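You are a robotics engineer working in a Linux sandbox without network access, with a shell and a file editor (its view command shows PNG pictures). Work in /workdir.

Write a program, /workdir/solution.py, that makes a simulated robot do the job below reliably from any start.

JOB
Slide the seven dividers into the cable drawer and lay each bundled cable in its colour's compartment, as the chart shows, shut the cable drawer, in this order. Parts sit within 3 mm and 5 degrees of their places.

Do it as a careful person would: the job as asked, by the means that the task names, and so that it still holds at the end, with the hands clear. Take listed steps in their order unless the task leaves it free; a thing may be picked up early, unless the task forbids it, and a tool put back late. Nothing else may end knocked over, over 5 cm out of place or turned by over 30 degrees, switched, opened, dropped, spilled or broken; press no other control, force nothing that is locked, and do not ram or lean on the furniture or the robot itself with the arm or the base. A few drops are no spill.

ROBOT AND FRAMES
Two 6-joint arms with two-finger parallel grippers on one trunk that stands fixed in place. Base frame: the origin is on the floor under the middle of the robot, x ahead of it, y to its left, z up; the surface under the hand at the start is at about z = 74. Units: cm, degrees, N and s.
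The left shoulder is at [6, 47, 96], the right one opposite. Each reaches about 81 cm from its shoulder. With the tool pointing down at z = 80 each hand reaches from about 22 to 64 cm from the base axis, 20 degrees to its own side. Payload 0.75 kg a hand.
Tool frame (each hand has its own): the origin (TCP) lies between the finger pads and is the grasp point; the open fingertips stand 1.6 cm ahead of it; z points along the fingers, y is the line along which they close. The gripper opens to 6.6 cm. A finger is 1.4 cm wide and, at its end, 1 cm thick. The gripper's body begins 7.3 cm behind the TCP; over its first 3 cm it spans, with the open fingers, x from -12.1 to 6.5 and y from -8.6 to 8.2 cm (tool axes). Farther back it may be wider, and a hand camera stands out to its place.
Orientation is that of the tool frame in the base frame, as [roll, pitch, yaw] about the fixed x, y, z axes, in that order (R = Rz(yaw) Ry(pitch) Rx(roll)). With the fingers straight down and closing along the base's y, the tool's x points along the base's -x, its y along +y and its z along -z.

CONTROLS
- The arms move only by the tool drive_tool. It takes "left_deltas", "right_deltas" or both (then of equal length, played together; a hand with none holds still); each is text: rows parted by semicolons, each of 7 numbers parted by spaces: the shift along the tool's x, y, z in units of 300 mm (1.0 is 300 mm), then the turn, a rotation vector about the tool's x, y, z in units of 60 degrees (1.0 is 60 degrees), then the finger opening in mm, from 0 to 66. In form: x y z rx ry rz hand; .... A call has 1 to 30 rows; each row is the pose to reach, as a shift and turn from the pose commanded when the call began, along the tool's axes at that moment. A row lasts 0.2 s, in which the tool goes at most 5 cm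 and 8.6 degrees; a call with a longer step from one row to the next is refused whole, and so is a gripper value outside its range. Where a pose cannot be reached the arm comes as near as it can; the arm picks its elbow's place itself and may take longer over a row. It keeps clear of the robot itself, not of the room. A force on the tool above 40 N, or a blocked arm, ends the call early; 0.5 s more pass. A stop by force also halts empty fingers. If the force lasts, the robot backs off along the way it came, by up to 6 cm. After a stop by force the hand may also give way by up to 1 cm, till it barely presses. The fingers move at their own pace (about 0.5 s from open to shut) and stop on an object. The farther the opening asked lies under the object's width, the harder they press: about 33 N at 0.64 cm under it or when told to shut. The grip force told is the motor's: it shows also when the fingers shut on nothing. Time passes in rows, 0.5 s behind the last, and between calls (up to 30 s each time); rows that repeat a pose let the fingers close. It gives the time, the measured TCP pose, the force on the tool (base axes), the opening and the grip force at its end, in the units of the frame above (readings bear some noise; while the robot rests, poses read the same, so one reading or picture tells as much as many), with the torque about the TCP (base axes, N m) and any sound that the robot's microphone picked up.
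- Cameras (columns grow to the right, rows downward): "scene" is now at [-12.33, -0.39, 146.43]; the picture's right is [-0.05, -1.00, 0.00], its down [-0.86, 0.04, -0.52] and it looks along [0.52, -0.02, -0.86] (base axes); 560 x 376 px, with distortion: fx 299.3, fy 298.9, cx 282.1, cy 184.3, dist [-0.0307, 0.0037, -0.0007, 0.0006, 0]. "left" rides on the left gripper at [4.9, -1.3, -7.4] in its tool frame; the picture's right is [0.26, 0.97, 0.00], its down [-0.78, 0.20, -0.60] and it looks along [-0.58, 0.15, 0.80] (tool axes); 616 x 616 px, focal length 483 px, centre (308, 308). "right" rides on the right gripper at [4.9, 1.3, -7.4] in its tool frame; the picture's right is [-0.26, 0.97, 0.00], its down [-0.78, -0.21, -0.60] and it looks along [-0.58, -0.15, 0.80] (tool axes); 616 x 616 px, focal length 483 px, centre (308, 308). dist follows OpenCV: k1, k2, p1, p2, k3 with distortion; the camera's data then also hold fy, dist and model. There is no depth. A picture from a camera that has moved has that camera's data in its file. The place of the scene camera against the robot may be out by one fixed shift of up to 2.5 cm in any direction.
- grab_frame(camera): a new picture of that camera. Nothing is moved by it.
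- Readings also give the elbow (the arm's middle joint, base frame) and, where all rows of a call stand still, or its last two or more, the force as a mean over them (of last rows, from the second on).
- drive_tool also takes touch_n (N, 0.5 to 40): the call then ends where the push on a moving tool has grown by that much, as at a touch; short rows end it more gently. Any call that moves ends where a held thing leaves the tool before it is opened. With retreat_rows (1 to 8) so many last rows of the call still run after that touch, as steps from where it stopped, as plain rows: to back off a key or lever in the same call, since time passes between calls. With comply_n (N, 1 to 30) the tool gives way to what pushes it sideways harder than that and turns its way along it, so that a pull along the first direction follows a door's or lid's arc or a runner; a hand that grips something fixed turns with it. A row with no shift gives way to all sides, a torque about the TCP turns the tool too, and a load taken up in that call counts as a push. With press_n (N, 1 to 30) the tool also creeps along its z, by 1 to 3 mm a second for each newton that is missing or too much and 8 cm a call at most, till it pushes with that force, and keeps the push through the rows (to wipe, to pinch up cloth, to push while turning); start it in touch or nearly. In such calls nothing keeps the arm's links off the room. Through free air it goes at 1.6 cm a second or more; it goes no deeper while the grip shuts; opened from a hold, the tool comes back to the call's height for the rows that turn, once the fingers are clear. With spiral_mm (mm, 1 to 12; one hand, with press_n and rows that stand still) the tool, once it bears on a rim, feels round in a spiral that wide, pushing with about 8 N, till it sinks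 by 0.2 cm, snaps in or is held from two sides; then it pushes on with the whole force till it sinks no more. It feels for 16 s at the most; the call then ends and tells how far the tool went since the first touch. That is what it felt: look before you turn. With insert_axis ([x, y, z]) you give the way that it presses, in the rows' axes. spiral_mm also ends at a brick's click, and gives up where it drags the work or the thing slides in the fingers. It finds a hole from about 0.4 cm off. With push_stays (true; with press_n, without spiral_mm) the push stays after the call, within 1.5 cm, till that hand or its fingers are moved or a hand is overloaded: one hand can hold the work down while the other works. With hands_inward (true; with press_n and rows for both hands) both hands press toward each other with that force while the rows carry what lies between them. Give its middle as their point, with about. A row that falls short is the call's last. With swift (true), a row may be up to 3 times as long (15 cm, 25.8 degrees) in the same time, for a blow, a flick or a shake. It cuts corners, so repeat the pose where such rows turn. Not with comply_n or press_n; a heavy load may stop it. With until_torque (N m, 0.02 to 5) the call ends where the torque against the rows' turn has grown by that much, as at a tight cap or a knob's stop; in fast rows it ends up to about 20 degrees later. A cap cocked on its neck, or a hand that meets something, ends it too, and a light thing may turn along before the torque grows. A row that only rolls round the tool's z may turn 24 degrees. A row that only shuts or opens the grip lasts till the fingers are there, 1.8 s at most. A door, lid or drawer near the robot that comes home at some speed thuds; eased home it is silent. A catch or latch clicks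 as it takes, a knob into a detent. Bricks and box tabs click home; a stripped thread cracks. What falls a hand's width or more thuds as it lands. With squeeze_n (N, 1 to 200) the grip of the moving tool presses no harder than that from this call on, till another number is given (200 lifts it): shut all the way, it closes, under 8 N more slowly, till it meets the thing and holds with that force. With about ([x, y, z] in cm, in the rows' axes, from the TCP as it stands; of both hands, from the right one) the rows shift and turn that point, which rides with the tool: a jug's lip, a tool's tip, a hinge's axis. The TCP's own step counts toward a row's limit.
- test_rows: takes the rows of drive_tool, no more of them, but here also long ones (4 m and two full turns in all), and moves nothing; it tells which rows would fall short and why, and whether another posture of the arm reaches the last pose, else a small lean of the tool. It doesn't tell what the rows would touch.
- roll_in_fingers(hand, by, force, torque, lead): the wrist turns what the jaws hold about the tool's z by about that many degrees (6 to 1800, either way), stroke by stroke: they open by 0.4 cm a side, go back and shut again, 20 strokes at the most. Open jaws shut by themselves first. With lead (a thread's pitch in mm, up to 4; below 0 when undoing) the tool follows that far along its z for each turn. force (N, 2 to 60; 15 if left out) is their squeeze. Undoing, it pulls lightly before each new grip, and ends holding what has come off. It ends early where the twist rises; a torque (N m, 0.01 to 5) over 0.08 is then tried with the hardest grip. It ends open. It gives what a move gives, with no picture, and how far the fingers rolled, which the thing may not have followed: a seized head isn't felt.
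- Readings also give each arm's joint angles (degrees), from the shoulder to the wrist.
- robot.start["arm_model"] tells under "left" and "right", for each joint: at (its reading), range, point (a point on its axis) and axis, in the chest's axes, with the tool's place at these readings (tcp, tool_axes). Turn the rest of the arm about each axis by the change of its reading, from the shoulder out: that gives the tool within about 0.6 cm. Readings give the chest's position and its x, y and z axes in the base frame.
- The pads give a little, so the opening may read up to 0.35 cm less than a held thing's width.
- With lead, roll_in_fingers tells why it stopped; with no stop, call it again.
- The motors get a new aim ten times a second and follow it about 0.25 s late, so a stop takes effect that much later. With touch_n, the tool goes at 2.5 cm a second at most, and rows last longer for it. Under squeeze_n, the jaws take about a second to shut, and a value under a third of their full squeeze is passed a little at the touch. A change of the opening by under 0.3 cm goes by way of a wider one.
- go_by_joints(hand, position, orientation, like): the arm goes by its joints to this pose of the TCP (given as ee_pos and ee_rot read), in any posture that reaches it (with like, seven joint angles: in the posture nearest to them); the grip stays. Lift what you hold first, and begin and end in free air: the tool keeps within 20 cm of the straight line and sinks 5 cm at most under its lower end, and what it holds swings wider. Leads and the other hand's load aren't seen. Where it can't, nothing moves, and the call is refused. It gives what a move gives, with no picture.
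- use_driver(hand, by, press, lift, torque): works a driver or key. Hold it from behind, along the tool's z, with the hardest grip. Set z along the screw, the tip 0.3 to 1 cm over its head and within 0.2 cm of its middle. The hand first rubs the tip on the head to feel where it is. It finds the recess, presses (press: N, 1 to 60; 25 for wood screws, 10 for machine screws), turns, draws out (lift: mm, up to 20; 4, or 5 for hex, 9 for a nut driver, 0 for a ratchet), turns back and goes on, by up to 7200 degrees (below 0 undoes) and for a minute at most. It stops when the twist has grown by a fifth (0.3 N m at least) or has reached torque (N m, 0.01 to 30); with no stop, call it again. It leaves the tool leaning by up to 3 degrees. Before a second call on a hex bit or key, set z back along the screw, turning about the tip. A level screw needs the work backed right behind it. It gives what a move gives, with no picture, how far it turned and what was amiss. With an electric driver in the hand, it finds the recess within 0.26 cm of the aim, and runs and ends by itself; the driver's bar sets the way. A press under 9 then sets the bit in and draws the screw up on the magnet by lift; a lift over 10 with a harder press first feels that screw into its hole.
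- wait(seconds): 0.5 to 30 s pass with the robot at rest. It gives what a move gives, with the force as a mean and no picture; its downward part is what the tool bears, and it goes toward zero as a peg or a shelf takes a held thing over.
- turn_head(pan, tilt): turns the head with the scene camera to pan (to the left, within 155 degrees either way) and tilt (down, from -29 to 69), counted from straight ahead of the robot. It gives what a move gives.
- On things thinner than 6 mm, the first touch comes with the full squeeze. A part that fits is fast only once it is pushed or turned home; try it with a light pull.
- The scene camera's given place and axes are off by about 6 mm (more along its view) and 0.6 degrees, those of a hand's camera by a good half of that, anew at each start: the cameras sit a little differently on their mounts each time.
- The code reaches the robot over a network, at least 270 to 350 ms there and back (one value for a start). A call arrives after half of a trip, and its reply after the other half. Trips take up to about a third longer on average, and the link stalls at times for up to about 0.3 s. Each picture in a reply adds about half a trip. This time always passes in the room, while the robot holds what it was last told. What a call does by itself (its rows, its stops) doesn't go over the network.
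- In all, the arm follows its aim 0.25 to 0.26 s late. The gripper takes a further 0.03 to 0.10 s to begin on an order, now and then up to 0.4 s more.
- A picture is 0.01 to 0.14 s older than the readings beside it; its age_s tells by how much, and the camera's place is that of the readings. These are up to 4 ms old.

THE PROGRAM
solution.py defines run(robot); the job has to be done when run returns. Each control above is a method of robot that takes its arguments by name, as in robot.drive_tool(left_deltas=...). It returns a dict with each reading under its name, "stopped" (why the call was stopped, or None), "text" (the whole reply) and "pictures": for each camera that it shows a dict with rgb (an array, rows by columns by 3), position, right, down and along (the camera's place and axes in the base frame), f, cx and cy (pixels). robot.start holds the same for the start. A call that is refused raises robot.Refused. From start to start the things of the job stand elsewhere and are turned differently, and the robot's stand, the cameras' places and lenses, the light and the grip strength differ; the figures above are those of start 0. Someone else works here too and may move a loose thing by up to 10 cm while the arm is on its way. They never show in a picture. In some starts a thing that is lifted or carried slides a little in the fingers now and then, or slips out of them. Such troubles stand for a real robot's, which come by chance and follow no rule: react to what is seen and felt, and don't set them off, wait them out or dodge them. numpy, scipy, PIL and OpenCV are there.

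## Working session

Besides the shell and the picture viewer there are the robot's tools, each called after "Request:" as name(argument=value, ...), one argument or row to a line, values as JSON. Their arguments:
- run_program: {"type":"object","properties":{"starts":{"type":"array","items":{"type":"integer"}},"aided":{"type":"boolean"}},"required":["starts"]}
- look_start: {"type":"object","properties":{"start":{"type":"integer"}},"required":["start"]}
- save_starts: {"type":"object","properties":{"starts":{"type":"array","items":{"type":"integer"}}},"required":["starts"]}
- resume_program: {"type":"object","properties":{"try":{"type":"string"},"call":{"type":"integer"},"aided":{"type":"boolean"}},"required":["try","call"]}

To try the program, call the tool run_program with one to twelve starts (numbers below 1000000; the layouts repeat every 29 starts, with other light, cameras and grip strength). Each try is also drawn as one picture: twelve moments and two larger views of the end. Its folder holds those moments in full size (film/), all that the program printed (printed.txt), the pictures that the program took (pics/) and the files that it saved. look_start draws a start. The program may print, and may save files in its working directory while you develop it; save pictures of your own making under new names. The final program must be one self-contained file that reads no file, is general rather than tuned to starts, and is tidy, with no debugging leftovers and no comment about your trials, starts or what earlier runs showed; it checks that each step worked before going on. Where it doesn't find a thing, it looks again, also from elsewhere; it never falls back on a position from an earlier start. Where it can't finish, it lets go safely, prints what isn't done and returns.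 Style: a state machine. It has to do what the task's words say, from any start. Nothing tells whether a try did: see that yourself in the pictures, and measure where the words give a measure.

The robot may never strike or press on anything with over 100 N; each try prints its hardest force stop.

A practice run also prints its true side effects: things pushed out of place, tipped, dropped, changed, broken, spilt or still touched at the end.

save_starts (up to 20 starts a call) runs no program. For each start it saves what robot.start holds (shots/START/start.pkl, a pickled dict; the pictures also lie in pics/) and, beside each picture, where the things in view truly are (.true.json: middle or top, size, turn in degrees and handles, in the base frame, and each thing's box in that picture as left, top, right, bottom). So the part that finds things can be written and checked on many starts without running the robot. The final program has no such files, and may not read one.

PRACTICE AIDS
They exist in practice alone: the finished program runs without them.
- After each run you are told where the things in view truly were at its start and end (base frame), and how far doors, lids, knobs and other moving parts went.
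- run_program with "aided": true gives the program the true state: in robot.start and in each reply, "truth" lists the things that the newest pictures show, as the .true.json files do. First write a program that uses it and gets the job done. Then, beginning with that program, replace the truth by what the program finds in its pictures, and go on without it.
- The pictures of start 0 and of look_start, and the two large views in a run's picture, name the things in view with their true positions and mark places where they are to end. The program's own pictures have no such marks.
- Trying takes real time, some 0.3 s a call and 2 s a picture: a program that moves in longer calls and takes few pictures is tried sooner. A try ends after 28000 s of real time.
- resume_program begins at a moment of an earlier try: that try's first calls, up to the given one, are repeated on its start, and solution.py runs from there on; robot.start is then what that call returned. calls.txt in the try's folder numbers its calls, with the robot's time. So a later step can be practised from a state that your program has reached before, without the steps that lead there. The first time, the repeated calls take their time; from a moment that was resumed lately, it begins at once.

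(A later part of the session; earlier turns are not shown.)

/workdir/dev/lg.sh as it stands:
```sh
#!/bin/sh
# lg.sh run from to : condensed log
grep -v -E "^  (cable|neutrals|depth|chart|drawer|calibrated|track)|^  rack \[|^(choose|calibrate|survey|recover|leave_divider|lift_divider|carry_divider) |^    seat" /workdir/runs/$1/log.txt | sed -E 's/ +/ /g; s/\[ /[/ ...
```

```bash
cd /workdir && cat src/j_job.py
```

```text
# ------------------------------------------------------------------ the job

HEAD_POSES = ((0, 50), (18, 54), (-18, 54), (0, 60))
MOST_SETBACKS, MOST_ROUNDS = 18, 120

# Views of the drawer for calibrating the left arm: (point looked at, yaws, leans, distance).
CALIBRATION_VIEWS = (((0, 10, 2), (-50, -40, -30), (30, 20, 10), 44),
                     ((0, 14, 2), (10, 0, -10, -20), (20, 30, 10), 36),
                     ((0, 18, 2), (-15, -25, -40), (8, 18, 30), 28),
                     ((2, 14, 2), (-55, -45), (22, 30, 40), 28),
                     ((2, 17, 2), (-25, -35, -45), (38, 30), 22),
                     ((2, 8, 2), (0, -12, -24, -36, -48), (30, 40), 25))


class Job:
    """The state machine.  Each state is a method that returns the next state, or None at the end."""

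    def __init__(self, robot):
        self.robot, self.room = robot, Room()
        self.arms = [Arm(robot, side, self.room) for side in ('left', 'right')]
        self.room.put('table', np.eye(4), [TABLE])
        self.room.put('stand', np.eye(4), STAND)
        self.room.put('unseen', np.eye(4), [box(20, 50, -70, 70, 0, 82), box(50, 90, -70, 70, 0, 84)])
        self.open_drawer = self.head_error = self.order = self.table = self.rack = None
        self.uncalibrated, self.depth, self.pushes, self.is_shut = list(self.arms), 0.0, 0, False
        self.slots, self.filled, self.cables, self.laid, self.blocked = list(range(7)), [], {}, [], []
        self.arm = self.groove = self.colour = self.spot = self.stray = self.last_seen = self.way = None
        self.rounds, self.setbacks, self.misses, self.tries = 0, 0, collections.Counter(), 0
        self.stray_waits, self.gentle_grips, self.false_cables = False, {}, []

    def run(self):
        state = self.survey
        while state:
            log(state.__name__, self.robot.n, self.robot.t)  #dbg
            try:
                state = state()
            except Exception as trouble:
                print(f'{state.__name__}: {trouble}')
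                log('SETBACK', state.__name__, trouble, self.robot.n); save_state(self); note_bug(trouble)  #dbg
                self.setbacks += 1
                self.misses[self.colour] += 1
                state = self.recover if self.setbacks < MOST_SETBACKS + 3 else None
        self.report()

    def report(self):
        undone = [f'the divider of groove {k + 1}' for k in range(7) if k not in self.filled]
        undone += [f'the {colour} cable' for colour in COLOURS if colour not in self.laid]
        undone += [] if self.is_shut else ['shutting the drawer']
        print('Not done: ' + ', '.join(undone) if undone else 'Done.')

    # What is known of the room

    @property
    def drawer(self):
        return self.open_drawer @ pose([self.depth, 0, 0])

    def furniture(self):
        """The drawer and its cabinet, as things that hide others."""
        return [(self.drawer, DRAWER_SOLIDS + [HANDLE]), (self.open_drawer, [CABINET, CHART])]

    def refresh_room(self):
        self.room.remove('unseen')
        for name, (T, solids) in zip(('drawer', 'cabinet'), self.furniture()):
            self.room.put(name, T, solids)
        self.room.put('dividers', self.drawer, divider_solids(self.filled))
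        if self.rack is not None:
            self.room.put('rack', self.rack, rack_solids(self.slots))
        self.room.put('stray', self.stray, [] if self.stray is None else [DIVIDER_BOX])
        for colour in COLOURS:
            self.room.remove(colour)
        for colour, cable in self.cables.items():
            self.room.put(colour, cable, [CABLE_BOX])

    def other(self, arm):
        return self.arms[1 - self.arms.index(arm)]

    def holder(self):
        return next((arm for arm in self.arms if arm.held is not None), None)

    def engage(self, arm):
        """Make this the working arm; the other one gets out of its way."""
        self.other(arm).park()
        self.arm = arm
        return arm

    def head_picture(self, pan, tilt):
        self.robot.turn_head(pan=pan, tilt=tilt)
        picture = Picture(self.robot.grab_frame(camera='scene')['pictures']['scene'])
        if self.head_error is not None:
            picture.camera = picture.camera @ self.head_error
        picture.table = table_tone([picture])
        dump('scene', picture)  #dbg
        return picture

    def sight_drawer(self, picture):
        """The drawer's pose as a hand's picture shows it, or None; notes it if the drawer has slid."""
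        for slide in (0.4, 2.5, 8):
            drawer = track_drawer(picture, self.drawer, self.filled, slide)
            if drawer is not None:
                depth = (inverse(self.open_drawer) @ drawer)[0, 3]
                self.depth = depth if depth > 0.45 else 0.0
                self.refresh_room()
                return drawer
        return None

    def sight_open_drawer(self, picture):
        drawer = self.sight_drawer(picture)
        if self.depth > 0:
            raise Setback('the drawer is not fully open')
        return drawer

    # Finding things

    def survey(self):
        """Look over the table from the head, from one head pose after another until all is found."""
        for arm in sorted(self.arms, key=lambda a: a is not self.arm):
            arm.park()
        self.cables = {}
        for pan, tilt in HEAD_POSES:
            picture = self.head_picture(pan, tilt)
            if self.find_drawer(picture) and self.find_loose_things(picture):
                return self.calibrate if self.uncalibrated else self.choose
        if len(self.filled) < 7:
            raise Setback('not everything is in sight')
        return self.choose if self.cables or self.holder() else self.find_cable

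    def find_drawer(self, picture):
        if self.open_drawer is None:
            found = locate_drawer(picture)
            if found is None:
                return False
            self.open_drawer, self.head_error = found[0], inverse(picture.camera) @ found[1]
            picture.camera = found[1]
        depth = depth_of(picture, self.open_drawer)
        if depth is not None and max(depth, self.depth - depth) > 1.2:
            self.depth = depth if depth > 1.2 else 0.0
        self.order = self.order or read_chart(picture, self.open_drawer)
        return self.order is not None

    def find_loose_things(self, picture):
        """Note the rack and the cables that show.  Returns whether all that the next steps need has been found."""
        rack = locate_rack(picture, self.slots, self.furniture())
        if rack is not None and (self.rack is None or np.abs(rack - self.rack)[:2, [0, 3]].dot([14, 1]).max() > 1.5):
            self.rack = rack
        hiding = [(arm.pose, hand_solids(arm.gap)) for arm in self.arms]
        hiding += [(T, [CABLE_BOX]) for T in (*self.cables.values(), *self.false_cables)]
        plan = Plan(picture, pose([46, 0, CABLE_Z]), 27, 68, 0.3, self.furniture() + hiding)
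        self.table = plan.keep_to_table()
        self.cables.update(find_cables(plan, self.missing_colours()))
        self.refresh_room()
        return rack is not None or not self.slots if len(self.filled) < 7 else not self.missing_colours()

    def missing_colours(self):
        """The colours of the cables whose place is not known."""
        held = [self.colour] if len(self.filled) == 7 and self.holder() else []
        return [colour for colour in COLOURS if colour not in (*self.laid, *self.cables, *held)]

    def calibrate(self):
        """Learn where an arm's hand and camera truly are by looking at the drawer from several postures."""
        arm, pictures = self.engage(self.uncalibrated[0]), []
        for target, yaws, leans, distance in CALIBRATION_VIEWS:
            attitudes = [attitude(yaw * arm.sign, lean) for yaw in yaws for lean in leans]
            q = arm.viewpoint(apply(self.drawer, np.multiply(target, [1, arm.sign, 1])), attitudes, distance)
            if q is not None:
                arm.travel(q, OPEN)
                pictures.append(arm.look())
        mount = fit_mount(pictures, arm.mount, arm.gap) if pictures else None
        if mount is None:
            raise Setback(f'the {arm.side} camera does not show its fingers')
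        arm.mount = mount
        dump('calibrate', arm.side, mount, arm.gap, self.drawer, *pictures)  #dbg
        for _ in range(2):
            sightings = []
            for picture in pictures:
                picture.mask_fingers(mount, arm.gap)
                fit = fit_drawer(picture, inverse(arm.pose_at(picture.joints) @ mount) @ self.drawer, self.order)
                sightings += [(picture.joints, self.drawer @ inverse(fit.T))] if fit else []
            errors = arm.calibrate(sightings) if len(sightings) >= 3 else np.zeros(0)
            log('  calibrated', len(pictures), errors, arm.offsets, arm.shift)  #dbg
        if (errors < 0.5).sum() < 3:
            raise Setback(f'the {arm.side} camera does not show the drawer well enough')
        arm.table_tone = table_tone(pictures)
        self.uncalibrated.remove(arm)
        self.room.put('stand', pose(arm.shift), STAND)
        return self.calibrate if self.uncalibrated else self.choose

    def choose(self):
        """Go on with the first step of the job that is not done."""
        self.refresh_room()
        self.rounds += 1
        if self.rounds > MOST_ROUNDS:
            return self.give_up
        holder = self.holder()
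        if holder is None and len(self.filled) + len(self.slots) < 7 and not (self.slots and self.stray_waits):
            return self.find_stray
        if self.depth > 0 and not self.blocked and len(self.laid) < len(COLOURS):
            return self.reopen
        if holder is not None:
            self.arm = holder
            return self.lay_cable if len(self.filled) == 7 else self.carry_divider
        if len(self.filled) < 7:
            return self.take_divider
        if len(self.laid) < len(COLOURS):
            return self.take_cable if self.cables else self.survey
        return self.shut

    def nearest_arms(self, T):
        return sorted(self.arms, key=lambda arm: -arm.sign * T[1, 3])

    def pick_plan(self, plans, colour=None):
        """The first of these plans; after setbacks a later one, so that the same thing is not tried over and over."""
        plans = list(itertools.islice(plans, 1 + self.misses[colour] // 2))
        return plans[-1] if plans else None

    # Dividers

    def empty_grooves(self):
        return [groove for groove in range(7) if groove not in self.filled]

    def fitting_grips(self, arm):
        """The grips with which this arm can fill some empty groove, those for the leftmost first.

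        A groove is reached for, with a grip near the divider's end, only if neither arm gets there otherwise."""
        def reaches(hand, grips):
            return (grip for grip in grips if fitting_posture(hand, self.drawer, groove, inverse(grip), 42) is not None)

        for groove in self.empty_grooves():
            yield from reaches(arm, FITTING_GRIPS)
            if all(next(reaches(hand, FITTING_GRIPS), None) is None for hand in self.arms):
                yield from reaches(arm, REACHING_GRIPS)

    def divider_plans(self, dividers, arms, movable, way=STRAIGHT_UP):
        """Ways to take a divider, which is given in each pose that it may be faced in: (arm, pose, grip, posture).

        Those that may brush the movable things come last."""
        for ignore, arm in itertools.product(((), movable), arms):
            face_grips = [*itertools.islice(self.fitting_grips(arm), 2), *PLAIN_GRIPS]
            holds = [(divider, grip) for grip in face_grips for divider in dividers if (divider @ grip)[2, 2] < -0.55]
            holds += [hold for pair in zip(*([(d, grip) for grip in cross_grips(d)] for d in dividers[:2])) for hold in pair]
            for divider, grip in holds:
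                q = taking_posture(arm, divider, grip, way, ignore)
                if q is not None:
                    yield arm, divider, grip, q

    def take_divider(self):
        """Find the leftmost divider in the rack and close on it; if it is not there twice, count it as a stray."""
        divider = self.rack @ in_slot(self.slots[0])
        arms = self.nearest_arms(divider)
        arm = self.engage(next(self.divider_plans([divider], arms, ['stray']), arms)[0])
        arm.travel(side_view(arm, divider, self.misses[None]), OPEN)
        picture = arm.look()
        seen = first_in_rack(picture, self.rack, self.slots)
        rack, score = fit_rack(picture, self.rack, self.slots, 8, self.furniture())
        log('  rack', self.slots[0], to_vector(inverse(self.rack) @ rack)[[0, 1, 5]], round(float(score), 2))  #dbg
        if not self.misses and (seen is None or (score > 0.55 and np.linalg.norm((rack - self.rack)[:3, 3]) > 2.5)):
            raise Setback('the rack is not where it was')
        if seen is not None:
            self.rack, divider = shifted(self.rack, (seen - divider)[:3, 3]), seen
        self.refresh_room()
        plan = self.pick_plan(self.divider_plans([divider], [arm], ['stray']))
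        if plan is None:
            raise Setback('the next divider is out of reach')
        try:
            take_divider(*plan)
        except Setback:
            if self.misses:
                self.last_seen = self.rack @ in_slot(self.slots.pop(0))
            raise
        self.slots.pop(0)
        self.way = STRAIGHT_UP
        return self.lift_divider

    def lift_divider(self):
        self.tries, self.stray_waits = 0, False
        self.refresh_room()
        self.arm.move(*(shifted(self.arm.pose, shift) for shift in self.way), step=1.0, touching=True)
        return self.survey if self.depth > 0 else self.carry_divider

    def look_down_on(self, point):
        """Pictures of a place on the table from several sides, by the hand that gets the most of them."""
        sides = ((-60, -45, -30), (60, 45, 30), (0, -15, 15))
        views = {arm: [q for yaws in sides for q in [arm.viewpoint(point, [
            attitude(yaw - 11 * arm.sign, lean) for yaw in yaws for lean in (0, -10, 10, 20, 30)], 30)] if q is not None]
            for arm in self.nearest_arms(pose(point))}
        arm, pictures = self.engage(max(views, key=lambda a: len(views[a]))), []
        for q in views[arm]:
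            arm.travel(q, OPEN)
            pictures.append(arm.look())
        return pictures

    def stray_places(self):
        """Where to look for a missing divider: where it was last seen, where the head sees spare wood, and elsewhere."""
        yield self.last_seen
        for arm in self.arms:
            arm.park()
        picture = self.head_picture(*HEAD_POSES[0])
        picture.free &= picture.outline_of(np.c_[self.table, np.full(len(self.table), TABLE_Z)])
        yield search_divider([picture], pose([45, 0, TABLE_Z + 2]), 60, *self.known_things())[0]
        yield from (self.rack, self.drawer @ pose([0, 12, 0]), self.drawer @ pose([0, -12, 0]))

    def known_things(self):
< truncated lines 302-401 >
...lf, y, height=11):
        """A picture by the working hand from above the drawer's front, about this far to the left in it."""
        arm = self.arm
        views = (self.drawer @ pose([-7 - k / 2, y + arm.sign * k / 2, height], attitude(-arm.sign * k, lean))
                 for k in range(0, 20, 2) for lean in (20, 30))
        arm.travel(next((q for q in (arm.posture_for([T], 2, gap=OPEN) for T in views) if q is not None), None), OPEN)
        return arm.look()

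    def check_divider(self):
        """See that the divider stands on the floor in its groove; if two views show it high, press it home."""
        arm, groove, high = self.arm, self.groove, []
        for offset, height in ((6.5, 11), (5, 13), (8, 11), (-3, 12)):
            picture = self.look_into_drawer(np.clip(groove_y(groove) + arm.sign * offset, -23, 23), height)
            drawer = self.sight_drawer(picture)
            self.room.put('dividers', self.drawer, divider_solids(self.filled + [groove]))
            feet = None if drawer is None else seat_of(picture, drawer, groove, self.filled)
            log('  DIVIDER', groove, arm.side, feet, 'true', true_divider(arm, groove))  #dbg
            if feet is not None and feet.max() < 0.25:
                self.filled.append(groove)
                self.misses.clear()
                return self.choose
            high += [] if feet is None else [feet]
            if len(high) == 2:
                return self.press_home(drawer, np.mean(high, axis=0))
        raise Setback('the divider does not show in its groove')

    def press_home(self, drawer, feet):
        """Take the divider in its groove again, by the first grip that reaches, and push it down level."""
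        self.tries += 1
        slope = math.degrees((feet[0] - feet[1]) / DIVIDER[0])
        arm, divider = self.arm, drawer @ in_groove(self.groove, 0, feet.mean()) @ pose(rotation=turn('y', slope))
        for grip in (FITTING_GRIPS[1], *REACHING_GRIPS) if self.tries < 8 else ():
            q = arm.posture_for([divider @ grip @ STAND_OFF, divider @ grip], -0.3, gap=opening_for(grip))
            if q is not None:
                take_divider(arm, divider, grip, q)
                arm.move(drawer @ in_groove(self.groove, -0.4, -0.4) @ inverse(arm.held), step=0.3, touching=True)
                return self.leave_divider
        raise Setback('the divider does not go down to the floor')

    # Cables

    def compartment(self, colour, drawer=None):
        return (self.drawer if drawer is None else drawer) @ in_compartment(self.order.index(colour))

    def direct_plan(self, colour, cable):
        """How one arm can take this cable straight to its compartment: (arm, grip, picking); or None."""
        if colour not in self.gentle_grips:
            self.gentle_grips[colour] = laying_grips(self.nearest_arms(self.compartment(colour)), self.compartment(colour))
        options = ((arm, grip, picking(arm, cable, grip, colour)) for arm, grip in self.gentle_grips[colour])
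        return self.pick_plan((option for option in options if option[2]), colour)

    def free_spots(self):
        """Places on the table where a cable would lie well clear of all else, the most central first."""
        outline = box_points(CABLE_BOX, 1.0)
        for y in (0, 4, -4, 8, -8, 12, -12, 17, -17, 22, -22, 28, -28):
            for back, yaw in ((21, 0), (24, 0), (22, 45), (22, -45), (21, 90), (26, 90)):
                spot = pose([self.open_drawer[0, 3] - back, y, CABLE_Z], turn('z', yaw))
                points = apply(spot, outline)
                if (self.room.clearance(points, ('table',)) > 1.5 and
                        min(cv2.pointPolygonTest(self.table, tuple(p), True) for p in points[:, :2]) > 2):
                    yield spot

    def relay_plan(self, colour):
        """How a cable can be moved to a place from which it gets to its compartment: (arm, grip, picking, place); or None."""
        cable = self.cables[colour]
        grips = [(arm, cable_grip(arm, lean, roll)) for roll in (0, 6, 12, 16) for arm in self.nearest_arms(cable)
                 for lean in (15, 5, 25, 35, 44)]
        options = ((arm, grip, picking(arm, cable, grip, colour)) for arm, grip in grips)
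        picks = list(itertools.islice((option for option in options if option[2]), 6))
        self.room.remove(colour)
        try:
            for spot in self.free_spots() if picks else []:
                if self.depth > 0 or self.direct_plan(colour, spot):
                    for (arm, grip, pick), faced in itertools.product(picks, (spot, spot @ END_FOR_END)):
                        if laying(arm, faced, inverse(grip), TABLE_DROPS):
                            return arm, grip, pick, faced
            return None
        finally:
            self.refresh_room()

    def cable_plans(self):
        """Ways to go on with the cables; one that keeps giving trouble waits for the others."""
        for troublesome in (False, True):
            waiting = [colour for colour in self.order if colour in self.cables and (self.misses[colour] > 2) == troublesome]
            for colour in [] if self.blocked else waiting:
                plan = self.direct_plan(colour, self.cables[colour])
                if plan:
                    yield colour, *plan, None
            for colour in waiting:
                plan = self.relay_plan(colour) if colour in (self.blocked or waiting) else None
                if plan:
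                    yield colour, *plan

    def take_cable(self):
        """Pick up a cable: one that can go straight to its compartment if there is one, else one to move nearer."""
        plan = next(self.cable_plans(), None)
        if plan is None and not self.blocked:
            return self.make_room
        if plan is None:
            self.blocked = []
            raise Setback('no cable can be reached')
        colour, arm, grip, (q, guess, opening, way), self.spot = plan
        log('  plan', colour, arm.side, to_vector(grip)[[0, 2]], grip[:3, 2], opening, 'spot', None if self.spot is None else self.spot[:2, 3])  #dbg
        self.colour = colour
        self.engage(arm).travel(q, opening)
        cable = sight_cable(arm, guess, colour, self.furniture())
        if cable is None:
            self.false_cables += [guess] if self.misses[colour] % 2 else []
            raise Setback(f'the {colour} cable is not where it was')
        self.cables[colour], off = cable, to_vector(inverse(guess) @ cable)
        if np.linalg.norm(off[:3]) > 1.3 or abs(off[5]) > 10 or not arm.postures(cable @ grip):
            return self.choose
        del self.cables[colour]
        self.refresh_room()
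        take_cable(arm, cable, grip)
        arm.move(*(shifted(cable @ grip, shift) for shift in way), step=1.0)
        return self.lay_cable

    def lay_cable(self):
        arm, colour = self.arm, self.colour
        place, drops = (self.compartment(colour), DRAWER_DROPS) if self.spot is None else (self.spot, TABLE_DROPS)
        plan = laying(arm, place, arm.held, drops, arm.gap, (0, 1, 2.2))
        if plan is None:
            return self.put_aside
        q, let_go, _ = plan
        self.engage(arm).travel(q)
        if self.spot is None:
            picture, believed = arm.look(), self.drawer
            picture.mask(arm.pose @ arm.held, [CABLE_BOX])
            drawer = self.sight_open_drawer(picture)
            let_go = let_go if drawer is None else drawer @ inverse(believed) @ let_go
        log('  drop', to_vector(inverse(place) @ let_go)[:3])  #dbg
        set_down(arm, let_go)
        if self.spot is None:
            return self.check_cable
        self.cables[colour] = self.spot
        self.blocked = [other for other in self.blocked if other != colour]
        return self.choose

    def put_aside(self):
        self.put_down(self.arm)
        raise Setback('what the hand held had to be put down again')

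    def put_down(self, arm):
        """Set what this hand holds level on a free part of the table or, failing that, on the cables there."""
        lean = np.clip(wrap(heading(arm.held[[0, 2], 0] * [1, -1]), 180), 0, 50)
        outline = np.r_[arm.load, hand_points(arm.gap)]
        for (height, margin, ignore), y, back, yaw in itertools.product(
                ((0.3, 1.5, ['table']), (CABLE[2], 0.5, COLOURS)), range(0, 40, 4), (21, 25, 17), (0, -45, 45, -90)):
            hand = pose([self.open_drawer[0, 3] - back, arm.sign * y, 0], attitude(arm.sign * yaw, lean))
            hand[2, 3] = TABLE_Z + height - apply(hand, outline)[:, 2].min()
            on_table = min(cv2.pointPolygonTest(self.table, tuple(p), True) for p in apply(hand, arm.load)[:, :2]) > 2
            q = arm.posture_for([shifted(hand, [0, 0, 5]), hand], margin, ignore=ignore) if on_table else None
            if q is not None:
                self.last_seen = hand @ arm.held
                self.engage(arm).travel(q)
                return set_down(arm, self.last_seen)
        raise Setback('there is no room to put anything down')

    def shows_laid(self, colour):
        """Whether, from one side or another, this cable shows in its compartment, lying front to back."""
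        for offset, height in ((0, 11), (3, 14), (-3, 14)):
            picture = self.look_into_drawer(compartment_y(self.order.index(colour)) + offset, height)
            drawer = self.sight_drawer(picture)
            drawer = self.drawer if drawer is None else drawer
            place = self.compartment(colour, drawer)
            cable, score = fit_laid_cable(picture, place, colour, [(drawer, [FRONT_PANEL])])
            off = to_vector(inverse(place) @ cable)
            log('  CABLE', colour, self.arm.side, off[[0, 1, 5]], round(float(score), 2), 'true', true_laid(self.arm, colour))  #dbg
            if score > 0.2 and abs(off[0]) < 2.6 and abs(off[1]) < 1.6:
                return True
        return False

    def check_cable(self):
        if not self.shows_laid(self.colour):
            raise Setback(f'the {self.colour} cable does not lie in its compartment')
        self.laid.append(self.colour)
        return self.choose

    def find_cable(self):
        """Look in their compartments for the cables that do not show on the table; go on with the others meanwhile."""
        self.blocked, self.false_cables = [colour for colour in self.blocked if colour in self.cables], []
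        if self.depth > 0:
            return self.choose
        for colour in self.missing_colours():
            self.engage(self.nearest_arms(self.compartment(colour))[0])
            self.laid += [colour] if self.shows_laid(colour) else []
        if self.missing_colours() and not self.cables:
            raise Setback(f'the {self.missing_colours()[0]} cable is nowhere to be seen')
        return self.choose

    # The drawer

    def slide_plan(self, depth):
        return sliding([arm for arm in self.nearest_arms(self.drawer) if arm.held is None], self.open_drawer, self.depth, depth)

    def slide(self, depth):
        """Ease the drawer to this depth, feeling for the stop at either end, and note where it gets to."""
        plan = self.slide_plan(depth)
        if plan is None:
            raise Setback('the drawer is out of reach')
        arm, q, start, end, retreat = plan
        sense = np.sign(depth - self.depth)
        onward = sense * self.open_drawer[:3, 0]
        self.engage(arm).travel(q, SHUT)
        arm.move(start, step=0.7, touching=True)
        log('  at start', to_vector(inverse(start) @ arm.pose), (arm.pose - start)[:3, 3], arm.force)  #dbg
        if abs(depth - self.depth) > 2:
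            arm.move(shifted(end, -2 * onward), step=0.8, touching=True)
        arm.move(end, step=0.2, touching=True)
        drag = max(-arm.force @ onward, 10)
        for beyond in np.arange(0.4, OVERTRAVEL.get(depth, 0), 0.4):
            if arm.stopped or -arm.force @ onward > drag + 8:
                break
            arm.move(shifted(end, beyond * onward), step=0.15, touching=True)
            log('  felt', beyond, (arm.pose - end)[:3, 3] @ onward, arm.force)  #dbg
        short = (end - arm.pose)[:3, 3] @ onward
        log('  slid', depth, 'short', short, 'F', arm.force)  #dbg
        arm.move(*(shifted(arm.pose, shift) for shift in retreat), step=1.0, touching=True)
        self.depth = depth if short < 0.5 else depth - sense * short
        self.refresh_room()

    def make_room(self):
        """Push the drawer part of the way in, to get at cables that lie against its front."""
        self.pushes += 1
        if self.pushes > 3:
            raise Setback('no cable can be reached')
        self.slide(8.0)
        self.blocked = list(self.cables)
        return self.choose

    def draw_out(self):
        """Pull the drawer open or, from well in, most of the way.  Frees a hand for it if need be."""
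        depth = 0.0 if self.depth < WELL_IN else AJAR
        if self.holder() and self.slide_plan(depth) is None:
            self.put_down(self.holder())
        self.slide(depth)

    def reopen(self):
        holder = self.holder()
        for _ in range(3):
            self.draw_out()
            if self.depth == 0:
                break
            self.arm.park()
            self.find_drawer(self.head_picture(*HEAD_POSES[0]))
            self.refresh_room()
        if self.depth > 0 or self.sight_open_drawer(self.look_into_drawer(9 * self.arm.sign)) is None:
            raise Setback('the drawer does not come fully open')
        return self.choose if self.holder() is holder else self.survey

    def shut(self):
        self.slide(TRAVEL)
        self.arm.park()
        seen = depth_of(self.head_picture(*HEAD_POSES[0]), self.open_drawer)
        if self.depth < TRAVEL or (seen is not None and seen < TRAVEL - 1.8):
            raise Setback('the drawer stops short of shut')
        self.is_shut = True
        return None

    # Trouble

    def recover(self):
        """Get the hands free of whatever they are near, then look at everything again."""
        for arm in sorted(self.arms, key=lambda a: a is not self.arm):
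            if arm.held is not None:
                self.last_seen = arm.pose @ arm.held
                arm.take(self.robot.wait(seconds=1))
            if arm.held is None or arm.gap < 0.1:
                arm.let_go(max(arm.gap, arm.opening, 1.5) if arm.gap < 1 else min(OPEN, arm.gap + LETTING_GO))
            if arm.pose[2, 3] < FLOOR_Z + 9:
                arm.rise(5)
        self.room.remove('hand')
        self.room.remove('given')
        return self.survey if self.setbacks < MOST_SETBACKS else self.give_up

    def give_up(self):
        """Lay down whatever is held and stand clear."""
        for arm in sorted(self.arms, key=lambda a: a is not self.arm):
            if arm.held is not None and arm.gap > 0.1:
                self.put_down(arm)
            arm.park()
        return None


def run(robot):
    robot = Spy(robot)  #dbg
    job = Job(robot)  #dbg
    return dev_run(job)  #dbg
    Job(robot).run()
```

```bash
cd /workdir && sed -n 298,404p src/j_job.py; cat src/i_cables.py
```

```text
        yield search_divider([picture], pose([45, 0, TABLE_Z + 2]), 60, *self.known_things())[0]
        yield from (self.rack, self.drawer @ pose([0, 12, 0]), self.drawer @ pose([0, -12, 0]))

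    def known_things(self):
        """All that may hide a stray divider, and those of these things that could be taken for one."""
        wooden = [(self.rack, rack_solids(self.slots)[1:]), (self.drawer, divider_solids(self.filled)), (self.open_drawer, [CHART])]
        return wooden + self.furniture() + [(self.rack, [RACK_BLOCK])], wooden

    def find_stray(self):
        """Search for a divider that is neither in the rack nor in a groove."""
        self.stray = None
        for place in self.stray_places():
            place = level(place, TABLE_Z + 2)
            self.room.put('stray', place, [box(-8, 8, -8, 8, 0, 6)])
            pictures = self.look_down_on(place[:3, 3])
            self.stray = find_stray_divider(pictures, place, *self.known_things()) if len(pictures) > 1 else None
            if self.stray is not None:
                log('  STRAY', self.robot.n, self.stray[:3, 3], eul(self.stray), 'true', true_stray(self.arm, self.stray))  #dbg
                self.last_seen = self.stray
                return self.take_stray
        self.stray_waits = True
        raise Setback('a divider is missing')

    def take_stray(self):
        """Take hold of the stray divider; if the fingers find no room round it, empty the rack or move the drawer first."""
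        self.refresh_room()
        self.way = self.room.way_out(apply(self.stray, box_points(DIVIDER_BOX, 1.0)), ('stray', 'table', 'rack', *COLOURS))
        faced, arms = [self.stray @ flip for flip in FLIPS], self.nearest_arms(self.stray)
        plan = None if self.way is None else self.pick_plan(self.divider_plans(faced, arms, COLOURS, self.way))
        if plan is None:
            self.stray_waits = True
            if self.slots:
                return self.choose
            if self.stray[0, 3] < self.drawer[0, 3] + PANEL_X + 3:
                self.draw_out() if self.depth > 4 else self.slide(8.0)
            raise Setback('the fingers find no room round the dropped divider')
        log('  stray grip', plan[0].side, to_vector(plan[2]), width_in(plan[2]), self.way.ravel())  #dbg
        self.engage(plan[0])
        take_divider(*plan)
        self.stray = None
        return self.lift_divider

    def carry_divider(self):
        """Take the held divider to an empty groove if the hand and its grip suit one, else pass it on.

        If that gets nowhere, put it down, to take it up afresh."""
        arm = self.arm
        self.tries += 1 if see_held_divider(arm, arm.look()) else 2
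        if self.tries > 5:
            return self.put_aside
        for self.groove in self.empty_grooves() if suits_fitting(arm.held) else []:
            q = fitting_posture(arm, self.drawer, self.groove, arm.held, 40 - 3 * self.tries)
            if q is not None:
                self.engage(arm).travel(q)
                return self.fit_divider
        return self.hand_over

    def hand_over(self):
        """Hold the divider out across the middle; the other hand takes it by a free edge."""
        giver, taker = self.arm, self.other(self.arm)
        grip = next(self.fitting_grips(taker), PLAIN_GRIPS[0])
        for giving, place in handovers(giver, taker, grip, self.open_drawer[0, 3] - 21):
            q = giver.posture_for([giving, giving @ pose([0, 0, -7])], 1.5)
            if q is not None and taking_posture(taker, place, grip) is not None and side_view(taker, place) is not None:
                break
        else:
            raise Setback('the hands cannot meet')
        faced = inverse(giver.held) @ inverse(giving) @ place
        log('  pass', giver.side, place[:3, 3], eul(place), q)  #dbg
        giver.travel(q)
        see_held_divider(giver, giver.look())
        giver.move(place @ inverse(giver.held @ faced))
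        divider = giver.pose @ giver.held @ faced
        self.room.put('given', divider, [DIVIDER_BOX])
        self.room.put('hand', giver.pose, hand_solids(giver.gap))
        self.arm = taker
        taker.travel(side_view(taker, divider), OPEN)
        divider = sight_divider(taker, divider, WIDE_SEARCH, [1, 1, 1, 2, 2, 2])
        self.room.put('given', divider, [DIVIDER_BOX])
        take_divider(taker, divider, grip, taking_posture(taker, divider, grip))
        self.arm = giver
        giver.let_go(giver.gap + 1.5)
        giver.move(giver.pose @ pose([0, 0, -3]), giver.pose @ pose([0, 0, -7]))
        self.room.put('hand', taker.pose, hand_solids(taker.gap))
        self.engage(taker)
        self.room.remove('hand')
        self.room.remove('given')
        return self.carry_divider

    def fit_divider(self):
        if self.sight_open_drawer(self.arm.look()) is None and self.misses[self.colour] % 2 == 0:
            raise Setback('the drawer does not show where it was')
        Insertion(self.arm, self.drawer, self.groove, self.filled).run()
        return self.leave_divider

    def leave_divider(self):
        arm = self.arm
        self.last_seen = arm.pose @ arm.held
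        arm.let_go(2.0)
        self.room.put('dividers', self.drawer, divider_solids(self.filled + [self.groove]))
        arm.move(arm.pose @ pose([0, 0, -1.5]), shifted(arm.pose, [-2, 0, 5]), touching=True)
        return self.check_divider

    def look_into_drawer(self, y, height=11):
        """A picture by the working hand from above the drawer's front, about this far to the left in it."""
        arm = self.arm
        views = (self.drawer @ pose([-7 - k / 2, y + arm.sign * k / 2, height], attitude(-arm.sign * k, lean))
# ------------------------------------------------------------------ handling cables

CABLE_Z = TABLE_Z + CABLE[2] / 2
CABLE_BOX = np.array([-CABLE / 2, CABLE / 2])
CABLE_STAND_OFF = pose([0, 0, -5])
CABLE_WAIST, LETTING_GO = 2.0, 0.7
DRAWER_DROPS, TABLE_DROPS = np.arange(0.4, 3.1, 0.2), (0.2, 0.8)


def cable_grip(arm, lean, roll):
    """A hand's pose on a cable's waist.  The fingertips reach below its widest part."""
    return pose([0, 0, -0.5 + lean / 300], attitude(0, lean, -arm.sign * roll))


def picking(arm, cable, grip, name):
    """How the arm can pick up a cable with this grip: (posture, the cable's pose as faced, opening, way out); or None."""
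    way = arm.room.way_out(apply(cable, box_points(CABLE_BOX, 1.0)), (name, 'table'))
    for opening, faced in itertools.product(() if way is None else (4.8, 3.7), (cable, cable @ END_FOR_END)):
        hand = faced @ grip
        goals = [hand @ CABLE_STAND_OFF, hand, *(shifted(hand, shift) for shift in way)]
        q = arm.posture_for(goals, 0.5, gap=opening, load=NOTHING, ignore=(name, 'table'))
        if q is not None:
            return q, faced, opening, way
    return None


def laying(arm, place, held, drops, width=CABLE_WAIST, stretches=(0, 1)):
    """How the arm can best lay a held cable in this place: (posture, the cable's pose when let go, cost); or None.

    A plan leaves the last of the arm's stretch for the grip that the hand truly gets."""
    askew = (place @ inverse(held))[:3, 2] @ place[:3, 1]
    options = itertools.product(drops, (0, 0.7, 1.4), stretches)
    for cost, (drop, nearer, stretch) in sorted((np.dot(option, [1, 0.7, 1]), option) for option in options):
        let_go = place @ pose([-nearer, 2 * askew, drop])
        goals = [shifted(let_go, [0, 0, rise]) @ inverse(held) for rise in (5.5 - drop, 0)]
        q = arm.posture_for(goals, 0.0, STRETCHED + 5 - 5 * stretch, gap=width + LETTING_GO,
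                            load=apply(held, box_points(CABLE_BOX, 2.5)))
        if q is not None:
            return q, let_go, cost
    return None


def laying_grips(arms, place):
    """The (arm, grip) pairs that lay a cable here most gently: with the least roll, from the least height."""
    options = []
    for roll in (0, 6, 12):
        for arm, lean in itertools.product(arms, (20, 26, 32, 38, 44, 50)):
            grip = cable_grip(arm, lean, roll)
            if laying(arm, place, inverse(grip), DRAWER_DROPS[-2:-1]):
                options.append((laying(arm, place, inverse(grip), DRAWER_DROPS)[2] + roll / 8, arm, grip))
        least = min((option[0] for option in options), default=np.inf)
        if least < 2:
            break
    return [option[1:] for option in sorted(options, key=lambda option: option[0]) if option[0] < max(least + 0.5, 1.5)]


def in_compartment(index):
    """A cable's pose in the drawer's frame."""
    return pose([0, compartment_y(index), CABLE[2] / 2])


def sight_cable(arm, guess, colour, hiding):
    """The pose of a cable that lies near the guess, as the hand's camera shows it; or None."""
    cable, score = fit_cable(arm.look(), guess, colour, hiding)
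    log('  sight', colour, arm.robot.n, to_vector(inverse(guess) @ cable)[[0, 1, 5]], round(float(score), 2), 'true', true_cable(arm, cable, colour))  #dbg
    return cable if score > 0.35 and np.linalg.norm((cable - guess)[:3, 3]) < 2.8 else None


def take_cable(arm, cable, grip):
    """Close on a cable that the hand stands off from."""
    near = cable @ grip @ pose([0, 0, -1.5])
    arm.move(cable @ grip @ pose([0, 0, -4]), near, step=0.8)
    arm.settle(near, 0.7, 2)
    arm.move(cable @ grip, step=0.5, touching=True)
    log('   hand', to_vector(inverse(cable @ grip) @ arm.pose))  #dbg
    arm.grip(SHUT)
    log('   gap', arm.gap)  #dbg
    if not 1.2 < arm.gap < 3.6:
        raise Setback('the fingers missed the cable')
    arm.hold(pose(to_vector(inverse(arm.pose) @ cable @ grip)[:3] * [1, 0, 1]) @ inverse(grip), CABLE_BOX)


def set_down(arm, let_go):
    """Lower the held cable to this pose, let go of it and rise."""
    goal = let_go @ inverse(arm.held)
    for height in (3.0, 1.2, 0.5):
        arm.move(shifted(goal, [0, 0, height]), step=0.6, touching=True)
    arm.move(goal, step=0.3, touching=True)
    log('   lowered', to_vector(inverse(let_go) @ arm.pose @ arm.held), arm.gap)  #dbg
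    arm.let_go(arm.gap + LETTING_GO)
    log('   opened', arm.gap, arm.opening)  #dbg
    arm.rise(5.5)


# ------------------------------------------------------------------ sliding the drawer

OVERTRAVEL = {0.0: 3.3, TRAVEL: 1.7}
AJAR, WELL_IN = 2.5, 8.6


def slide_touches(pushing, depth):
    """The places and attitudes of shut fingers for sliding the drawer, at the start and at the end, in its frame.

    They push on the front beside the handle.  They pull on the inside of the front or, from well in, on the handle,
    behind which they stand up more as it comes out."""
    if pushing:
        return [[(PANEL_X - 0.73, y, 3.8, 0, lean)] * 2 for y in (9, 15, 21) for lean in (55, 62)]
    if depth < WELL_IN:
        return [[(lean / 14 - HALF_INSIDE, y, 3.8, 0, lean)] * 2 for y in (9, 15, 21) for lean in (28, 35, 42, 48)]
    return [[(PANEL_X - 0.6, 1.5, 2.7, yaw, lean), (PANEL_X - 0.6, 1.5, 1.8, yaw, lean - 20)]
            for lean in (42, 45, 48, 51) for yaw in (0, 15)]


def sliding(arms, drawer, start, end):
    """How the drawer can be slid between two depths: (arm, posture, first pose, last pose, shifts of retreat); or None."""
    play, retreat = (-2, [-2, 0, 1]) if end > start else (2, [2, 0, 3.5]) if start < WELL_IN else (0, [-2, 0, 4.5])
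    play, retreat = play * drawer[:3, 0], drawer[:3, :3] @ retreat
    for touches, arm in itertools.product(slide_touches(end > start, start), arms):
        first, last = (drawer @ pose([x + depth, arm.sign * y, z], attitude(-arm.sign * yaw, lean))
                       for depth, (x, y, z, yaw, lean) in zip((start, end), touches))
        goals = [shifted(first, retreat + [0, 0, 1]), shifted(first, play), last, shifted(last, retreat)]
        q = arm.posture_for(goals, -0.3, gap=SHUT, ignore=('drawer',))
        if q is not None and arm.postures(shifted(last, -play)):
            return arm, q, goals[1], last, [play / 2, retreat]
    return None
```

```bash
cd /workdir && sh dev/lg.sh 043_start2015 175 352 150; ls runs/043_start2015 | head -40
```

```text
 route 1.8 1 14 [8.88 3.1]
 take 250 [0.07 0.01 0.05 0.32 0.02 -0.12] 391 0.92 true None
 hand [0.13 -0.01 0.07 -0.16 0.28 0.06]
 gap 0.3 0.4 False
 held [0.07 -0.01 0.06 -0.15 -0.19 -0.52] 170 0.97
 route 1.8 2 20 [1.97 1.72]
fit_divider 258 546.5
 held [-0.07 -0.01 0.05 -0.1 -0.16 0.18] 167 0.97
 sight 260 [-8.44 0.26 7.06] [6.46 0.35 6.94] True true None F [2. -1.9 4.4]
 held [-0. 0.01 0.02 0.03 0.14 -0.04] 172 0.99
 sight 262 [-7.45 0.11 6.54] [7.45 0.13 6.38] True true None F [-11.2 13.3 1.8]
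 held [0. 0. 0.01 0.02 0.02 -0.04] 172 0.99
 sight 264 [-7.36 0.14 4.95] [7.54 0.13 4.76] True true None F [-0.2 -0.1 3.8]
 held [-0.01 -0.01 -0.03 0.1 -0.33 0.12] 145 1.0
 sight 266 [-7.52 0.08 2.65] [7.38 0.02 2.65] False true None F [-0.1 0.4 4.2]
check_divider 269 563.8
 DIVIDER 1 left [0.07 0.04] true None
take_cable 271 565.9
 plan white left [0. -0.43] [0.34 0. -0.94] 4.8 spot None
 sight white 273 [0.2 0.2 4.] 0.77 true None
 hand [-0.04 -0.01 -0.02 0.25 -0.16 -0.07]
 gap 1.92
lay_cable 277 580.5
 route 1.8 1 18 [1.9 0.74]
 route 0.7 2 14 [1.9 0.74]
 drop [0. 0. 1.]
 lowered [-0.13 0.16 -0.3 0.2 0.58 0.06] 1.92
 opened 2.62 2.62
check_cable 285 599.7
 CABLE white left [0. 0.2 2.] 0.79 true None
take_cable 287 601.6
 plan grey left [0. -0.43] [0.34 0. -0.94] 4.8 spot None
 sight grey 289 [0.3 -0.1 3.] 0.82 true None
 hand [-0. 0.04 0.03 -0.01 0.06 -0.07]
 gap 2.0
lay_cable 293 618.5
 drop [0. 0. 1.]
 lowered [0.04 0.03 -0.01 0.12 -0.07 -0.13] 2.0
 opened 2.68 2.7
check_cable 301 636.4
 CABLE grey left [0.1 0.2 2.] 0.78 true None
take_cable 303 638.5
 plan black left [0. -0.39] [0.53 0. -0.85] 4.8 spot None
 sight black 305 [0.6 0. 2.] 0.85 true None
 hand [0.06 -0.08 -0.07 0.39 -0.09 0.25]
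 gap 1.96
lay_cable 309 654.1
 drop [-0.08 -0.12 1.38]
 lowered [0.08 0.02 -0.15 0.07 0.09 -0.01] 1.94
 opened 2.64 2.6399999999999997
check_cable 317 671.1
 CABLE black left [-0.2 -0.1 2.] 0.64 true None
take_cable 319 673.0
 plan pink right [0. -0.43] [0.34 0. -0.94] 4.8 spot None
 sight pink 322 [0.2 -0.3 0.] 0.68 true None
 hand [-0.02 0.29 0.18 -0.8 -0.01 -0.32]
 gap 1.99
lay_cable 326 700.5
 route 1.8 1 32 [3.75 0.73]
 route 0.7 3 33 [3.75 0.73]
 drop [0. 0. 1.2]
 lowered [-0.25 -0.19 -0.22 -0.44 0.45 -0.13] 1.98
 opened 2.66 2.6799999999999997
check_cable 335 726.1
 CABLE pink right [-0.4 -0.3 -2.] 0.7 true None
take_cable 337 728.0
 plan green left [0. -0.45] [0.26 0. -0.97] 4.8 spot [35.66 0.]
 sight green 340 [0.8 0. -3.] 0.88 true None
 hand [0.14 -0.28 -0.01 0.89 0.11 -0.65]
 gap 1.96
lay_cable 345 750.0
 route 1.8 2 20 [4.35 2.77]
 drop [0. 0. 0.2]
 lowered [0.19 -0.08 0.33 -0.14 -0.34 0.07] 1.95
 opened 2.61 2.65
take_cable 352 767.6
 plan green right [0. -0.43] [0.34 0. -0.94] 4.8 spot None
 sight green 355 [-0.1 -0.3 1.] 0.72 true None
 hand [-0.09 -0.1 0. -0.08 -0.28 -0.61]
 gap 1.95
lay_cable 359 788.4
 route 1.8 1 13 [3.85 0.73]
 drop [0. 0. 1.]
 lowered [-0.02 0.03 0.11 0.23 0.02 -0.22] 1.95
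 opened 2.63 2.65
check_cable 367 805.8
 CABLE green right [0.2 0. -1.] 0.77 true None
take_cable 369 807.8
 plan yellow left [0. -0.45] [0.26 0. -0.97] 4.8 spot [35.66 0.]
 sight yellow 372 [0.3 0. 0.] 0.75 true None
 hand [0.01 -0.02 -0.01 0.21 0.12 -0.11]
 gap 1.96
lay_cable 376 828.1
 route 1.8 0 9 [4.61 2.77]
 drop [0. 0. 0.2]
 lowered [0.12 -0.01 0.21 0.15 -0.23 0.05] 1.96
 opened 2.65 2.66
take_cable 383 842.7
 plan yellow right [0. -0.43] [0.34 0. -0.94] 4.8 spot None
 sight yellow 386 [0. -0.1 2.] 0.69 true None
 hand [0.01 0.02 0.04 0.02 -0.01 0.16]
 gap 1.95
lay_cable 390 863.4
 route 1.8 1 14 [3.78 0.72]
 drop [0. 0. 1.]
 lowered [0.02 -0.15 0.08 -0.08 0.05 -0.16] 1.95
 opened 2.63 2.65
check_cable 398 880.3
 CABLE yellow right [0.3 -0.3 1.] 0.8 true None
take_cable 400 882.2
 plan red left [0. -0.42] [0.42 0. -0.91] 3.7 spot [35.66 0.]
 sight red 403 [0.9 0.2 1.] 0.8 true None
 hand [-1.35 0.51 -0.81 -0.04 -1.95 -1.4]
 gap 0.0
SETBACK take_cable the fingers missed the cable 406
reopen 412 911.0
 at start [0.1 0.09 -0.13 -0.26 0.07 -0.09] [-0.15 0.09 0.06] [1.5 1.2 3.6]
 felt 0.4 -0.22655578765475032 [12.6 8.4 -6.]
 felt 0.8 0.027326469062514652 [10.8 5.1 -5.9]
 felt 1.2000000000000002 0.3917591867978891 [11.2 6.9 -6.]
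 felt 1.6 0.7078345518688103 [14.9 8.3 -4.5]
 felt 2.0 0.8362101215497661 [16. 8.5 -5.9]
 felt 2.4 0.9119855272522017 [15. 5.3 -5.3]
 felt 2.8000000000000003 1.0014996106676552 [19.8 8.5 -3.3]
 felt 3.2 1.1198558274835524 [20.5 7.2 -2.8]
 slid 0.0 short -1.1198558274835524 F [20.5 7.2 -2.8]
take_cable 426 956.4
 plan red left [0. -0.45] [0.26 0. -0.97] 3.7 spot [35.66 0.]
 sight red 429 [0.3 0.1 0.] 0.74 true None
 hand [-0.92 0.37 -0.77 -0. -1.32 -0.28]
 gap 0.0
SETBACK take_cable the fingers missed the cable 432
take_cable 438 985.0
 plan red left [0. -0.45] [0.26 0. -0.97] 4.8 spot [35.66 0.]
 sight red 440 [0.5 0.1 0.] 0.72 true None
 hand [-0.95 -0.24 -0.92 0.48 -1.3 0.01]
 gap 0.0
SETBACK take_cable the fingers missed the cable 443
reopen 449 1010.1
 at start [0.11 -0.11 -0.06 0.02 0.14 -0.27] [-0.13 -0.11 -0.] [1.9 1.5 4.1]
 felt 0.4 -0.13758148654530356 [13.2 8.3 -4.4]
 felt 0.8 0.2507939099550619 [10.9 8.5 -4.8]
 felt 1.2000000000000002 0.5532492090091007 [7.5 2.9 -4.9]
 felt 1.6 0.7384205018012601 [13.6 9.9 -4.8]
 felt 2.0 0.8265561014668339 [12.1 4.2 -4.6]
 felt 2.4 0.9518394855335303 [14.6 4.7 -3.8]
 felt 2.8000000000000003 1.0697834482571256 [17.6 6.3 -4.3]
 felt 3.2 1.0989167403812625 [16.8 5.3 8.4]
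 slid 0.0 short -1.0989167403812625 F [16.8 5.3 8.4]
take_cable 464 1055.4
 plan red left [0. -0.45] [0.26 0. -0.97] 3.7 spot [35.66 0.]
 sight red 467 [0.5 -0. -3.] 0.73 true None
 hand [-0.04 -0.39 -0.04 0.25 -0.1 0.58]
 gap 1.9
lay_cable 471 1075.2
 route 1.8 2 14 [2.63 2.77]
 drop [0. 0. 0.2]
 lowered [0.16 -0.03 0.18 0.08 -0.83 -0.07] 1.89
 opened 2.57 2.59
take_cable 478 1091.9
 plan red right [0. -0.41] [0.44 0. -0.9] 4.8 spot None
 sight red 481 [0.3 0. 6.] 0.73 true None
 hand [0.06 0.08 0.09 -0.15 -0.23 -0.37]
 gap 1.9
lay_cable 485 1114.7
 route 1.8 2 15 [3.52 1.95]
 drop [0. 0. 1.2]
 lowered [0.15 0.01 0.2 -0.02 -0.06 -0.09] 1.89
 opened 2.57 2.59
check_cable 493 1132.9
 CABLE red right [0.4 -0.3 7.] 0.57 true None
take_cable 495 1134.8
make_room 495 1134.8
 at start [-0.4 0.24 0.02 -0.23 -0.41 0.34] [0.24 0.24 0.32] [-4.7 -5.5 4.5]
 slid 8.0 short 0.5290034752859335 F [-10.3 -7.3 4.9]
take_cable 500 1152.7
SETBACK take_cable no cable can be reached 500
reopen 506 1167.4
calls.txt
dump.pkl
film
film.png
log.txt
pics
printed.txt
solution.py
state406.pkl
state432.pkl
state443.pkl
state500.pkl
state526.pkl
state552.pkl
state573.pkl
state578.pkl
state582.pkl
state586.pkl
state590.pkl
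state594.pkl
state598.pkl
state602.pkl
state606.pkl
state610.pkl
state614.pkl
state618.pkl
```

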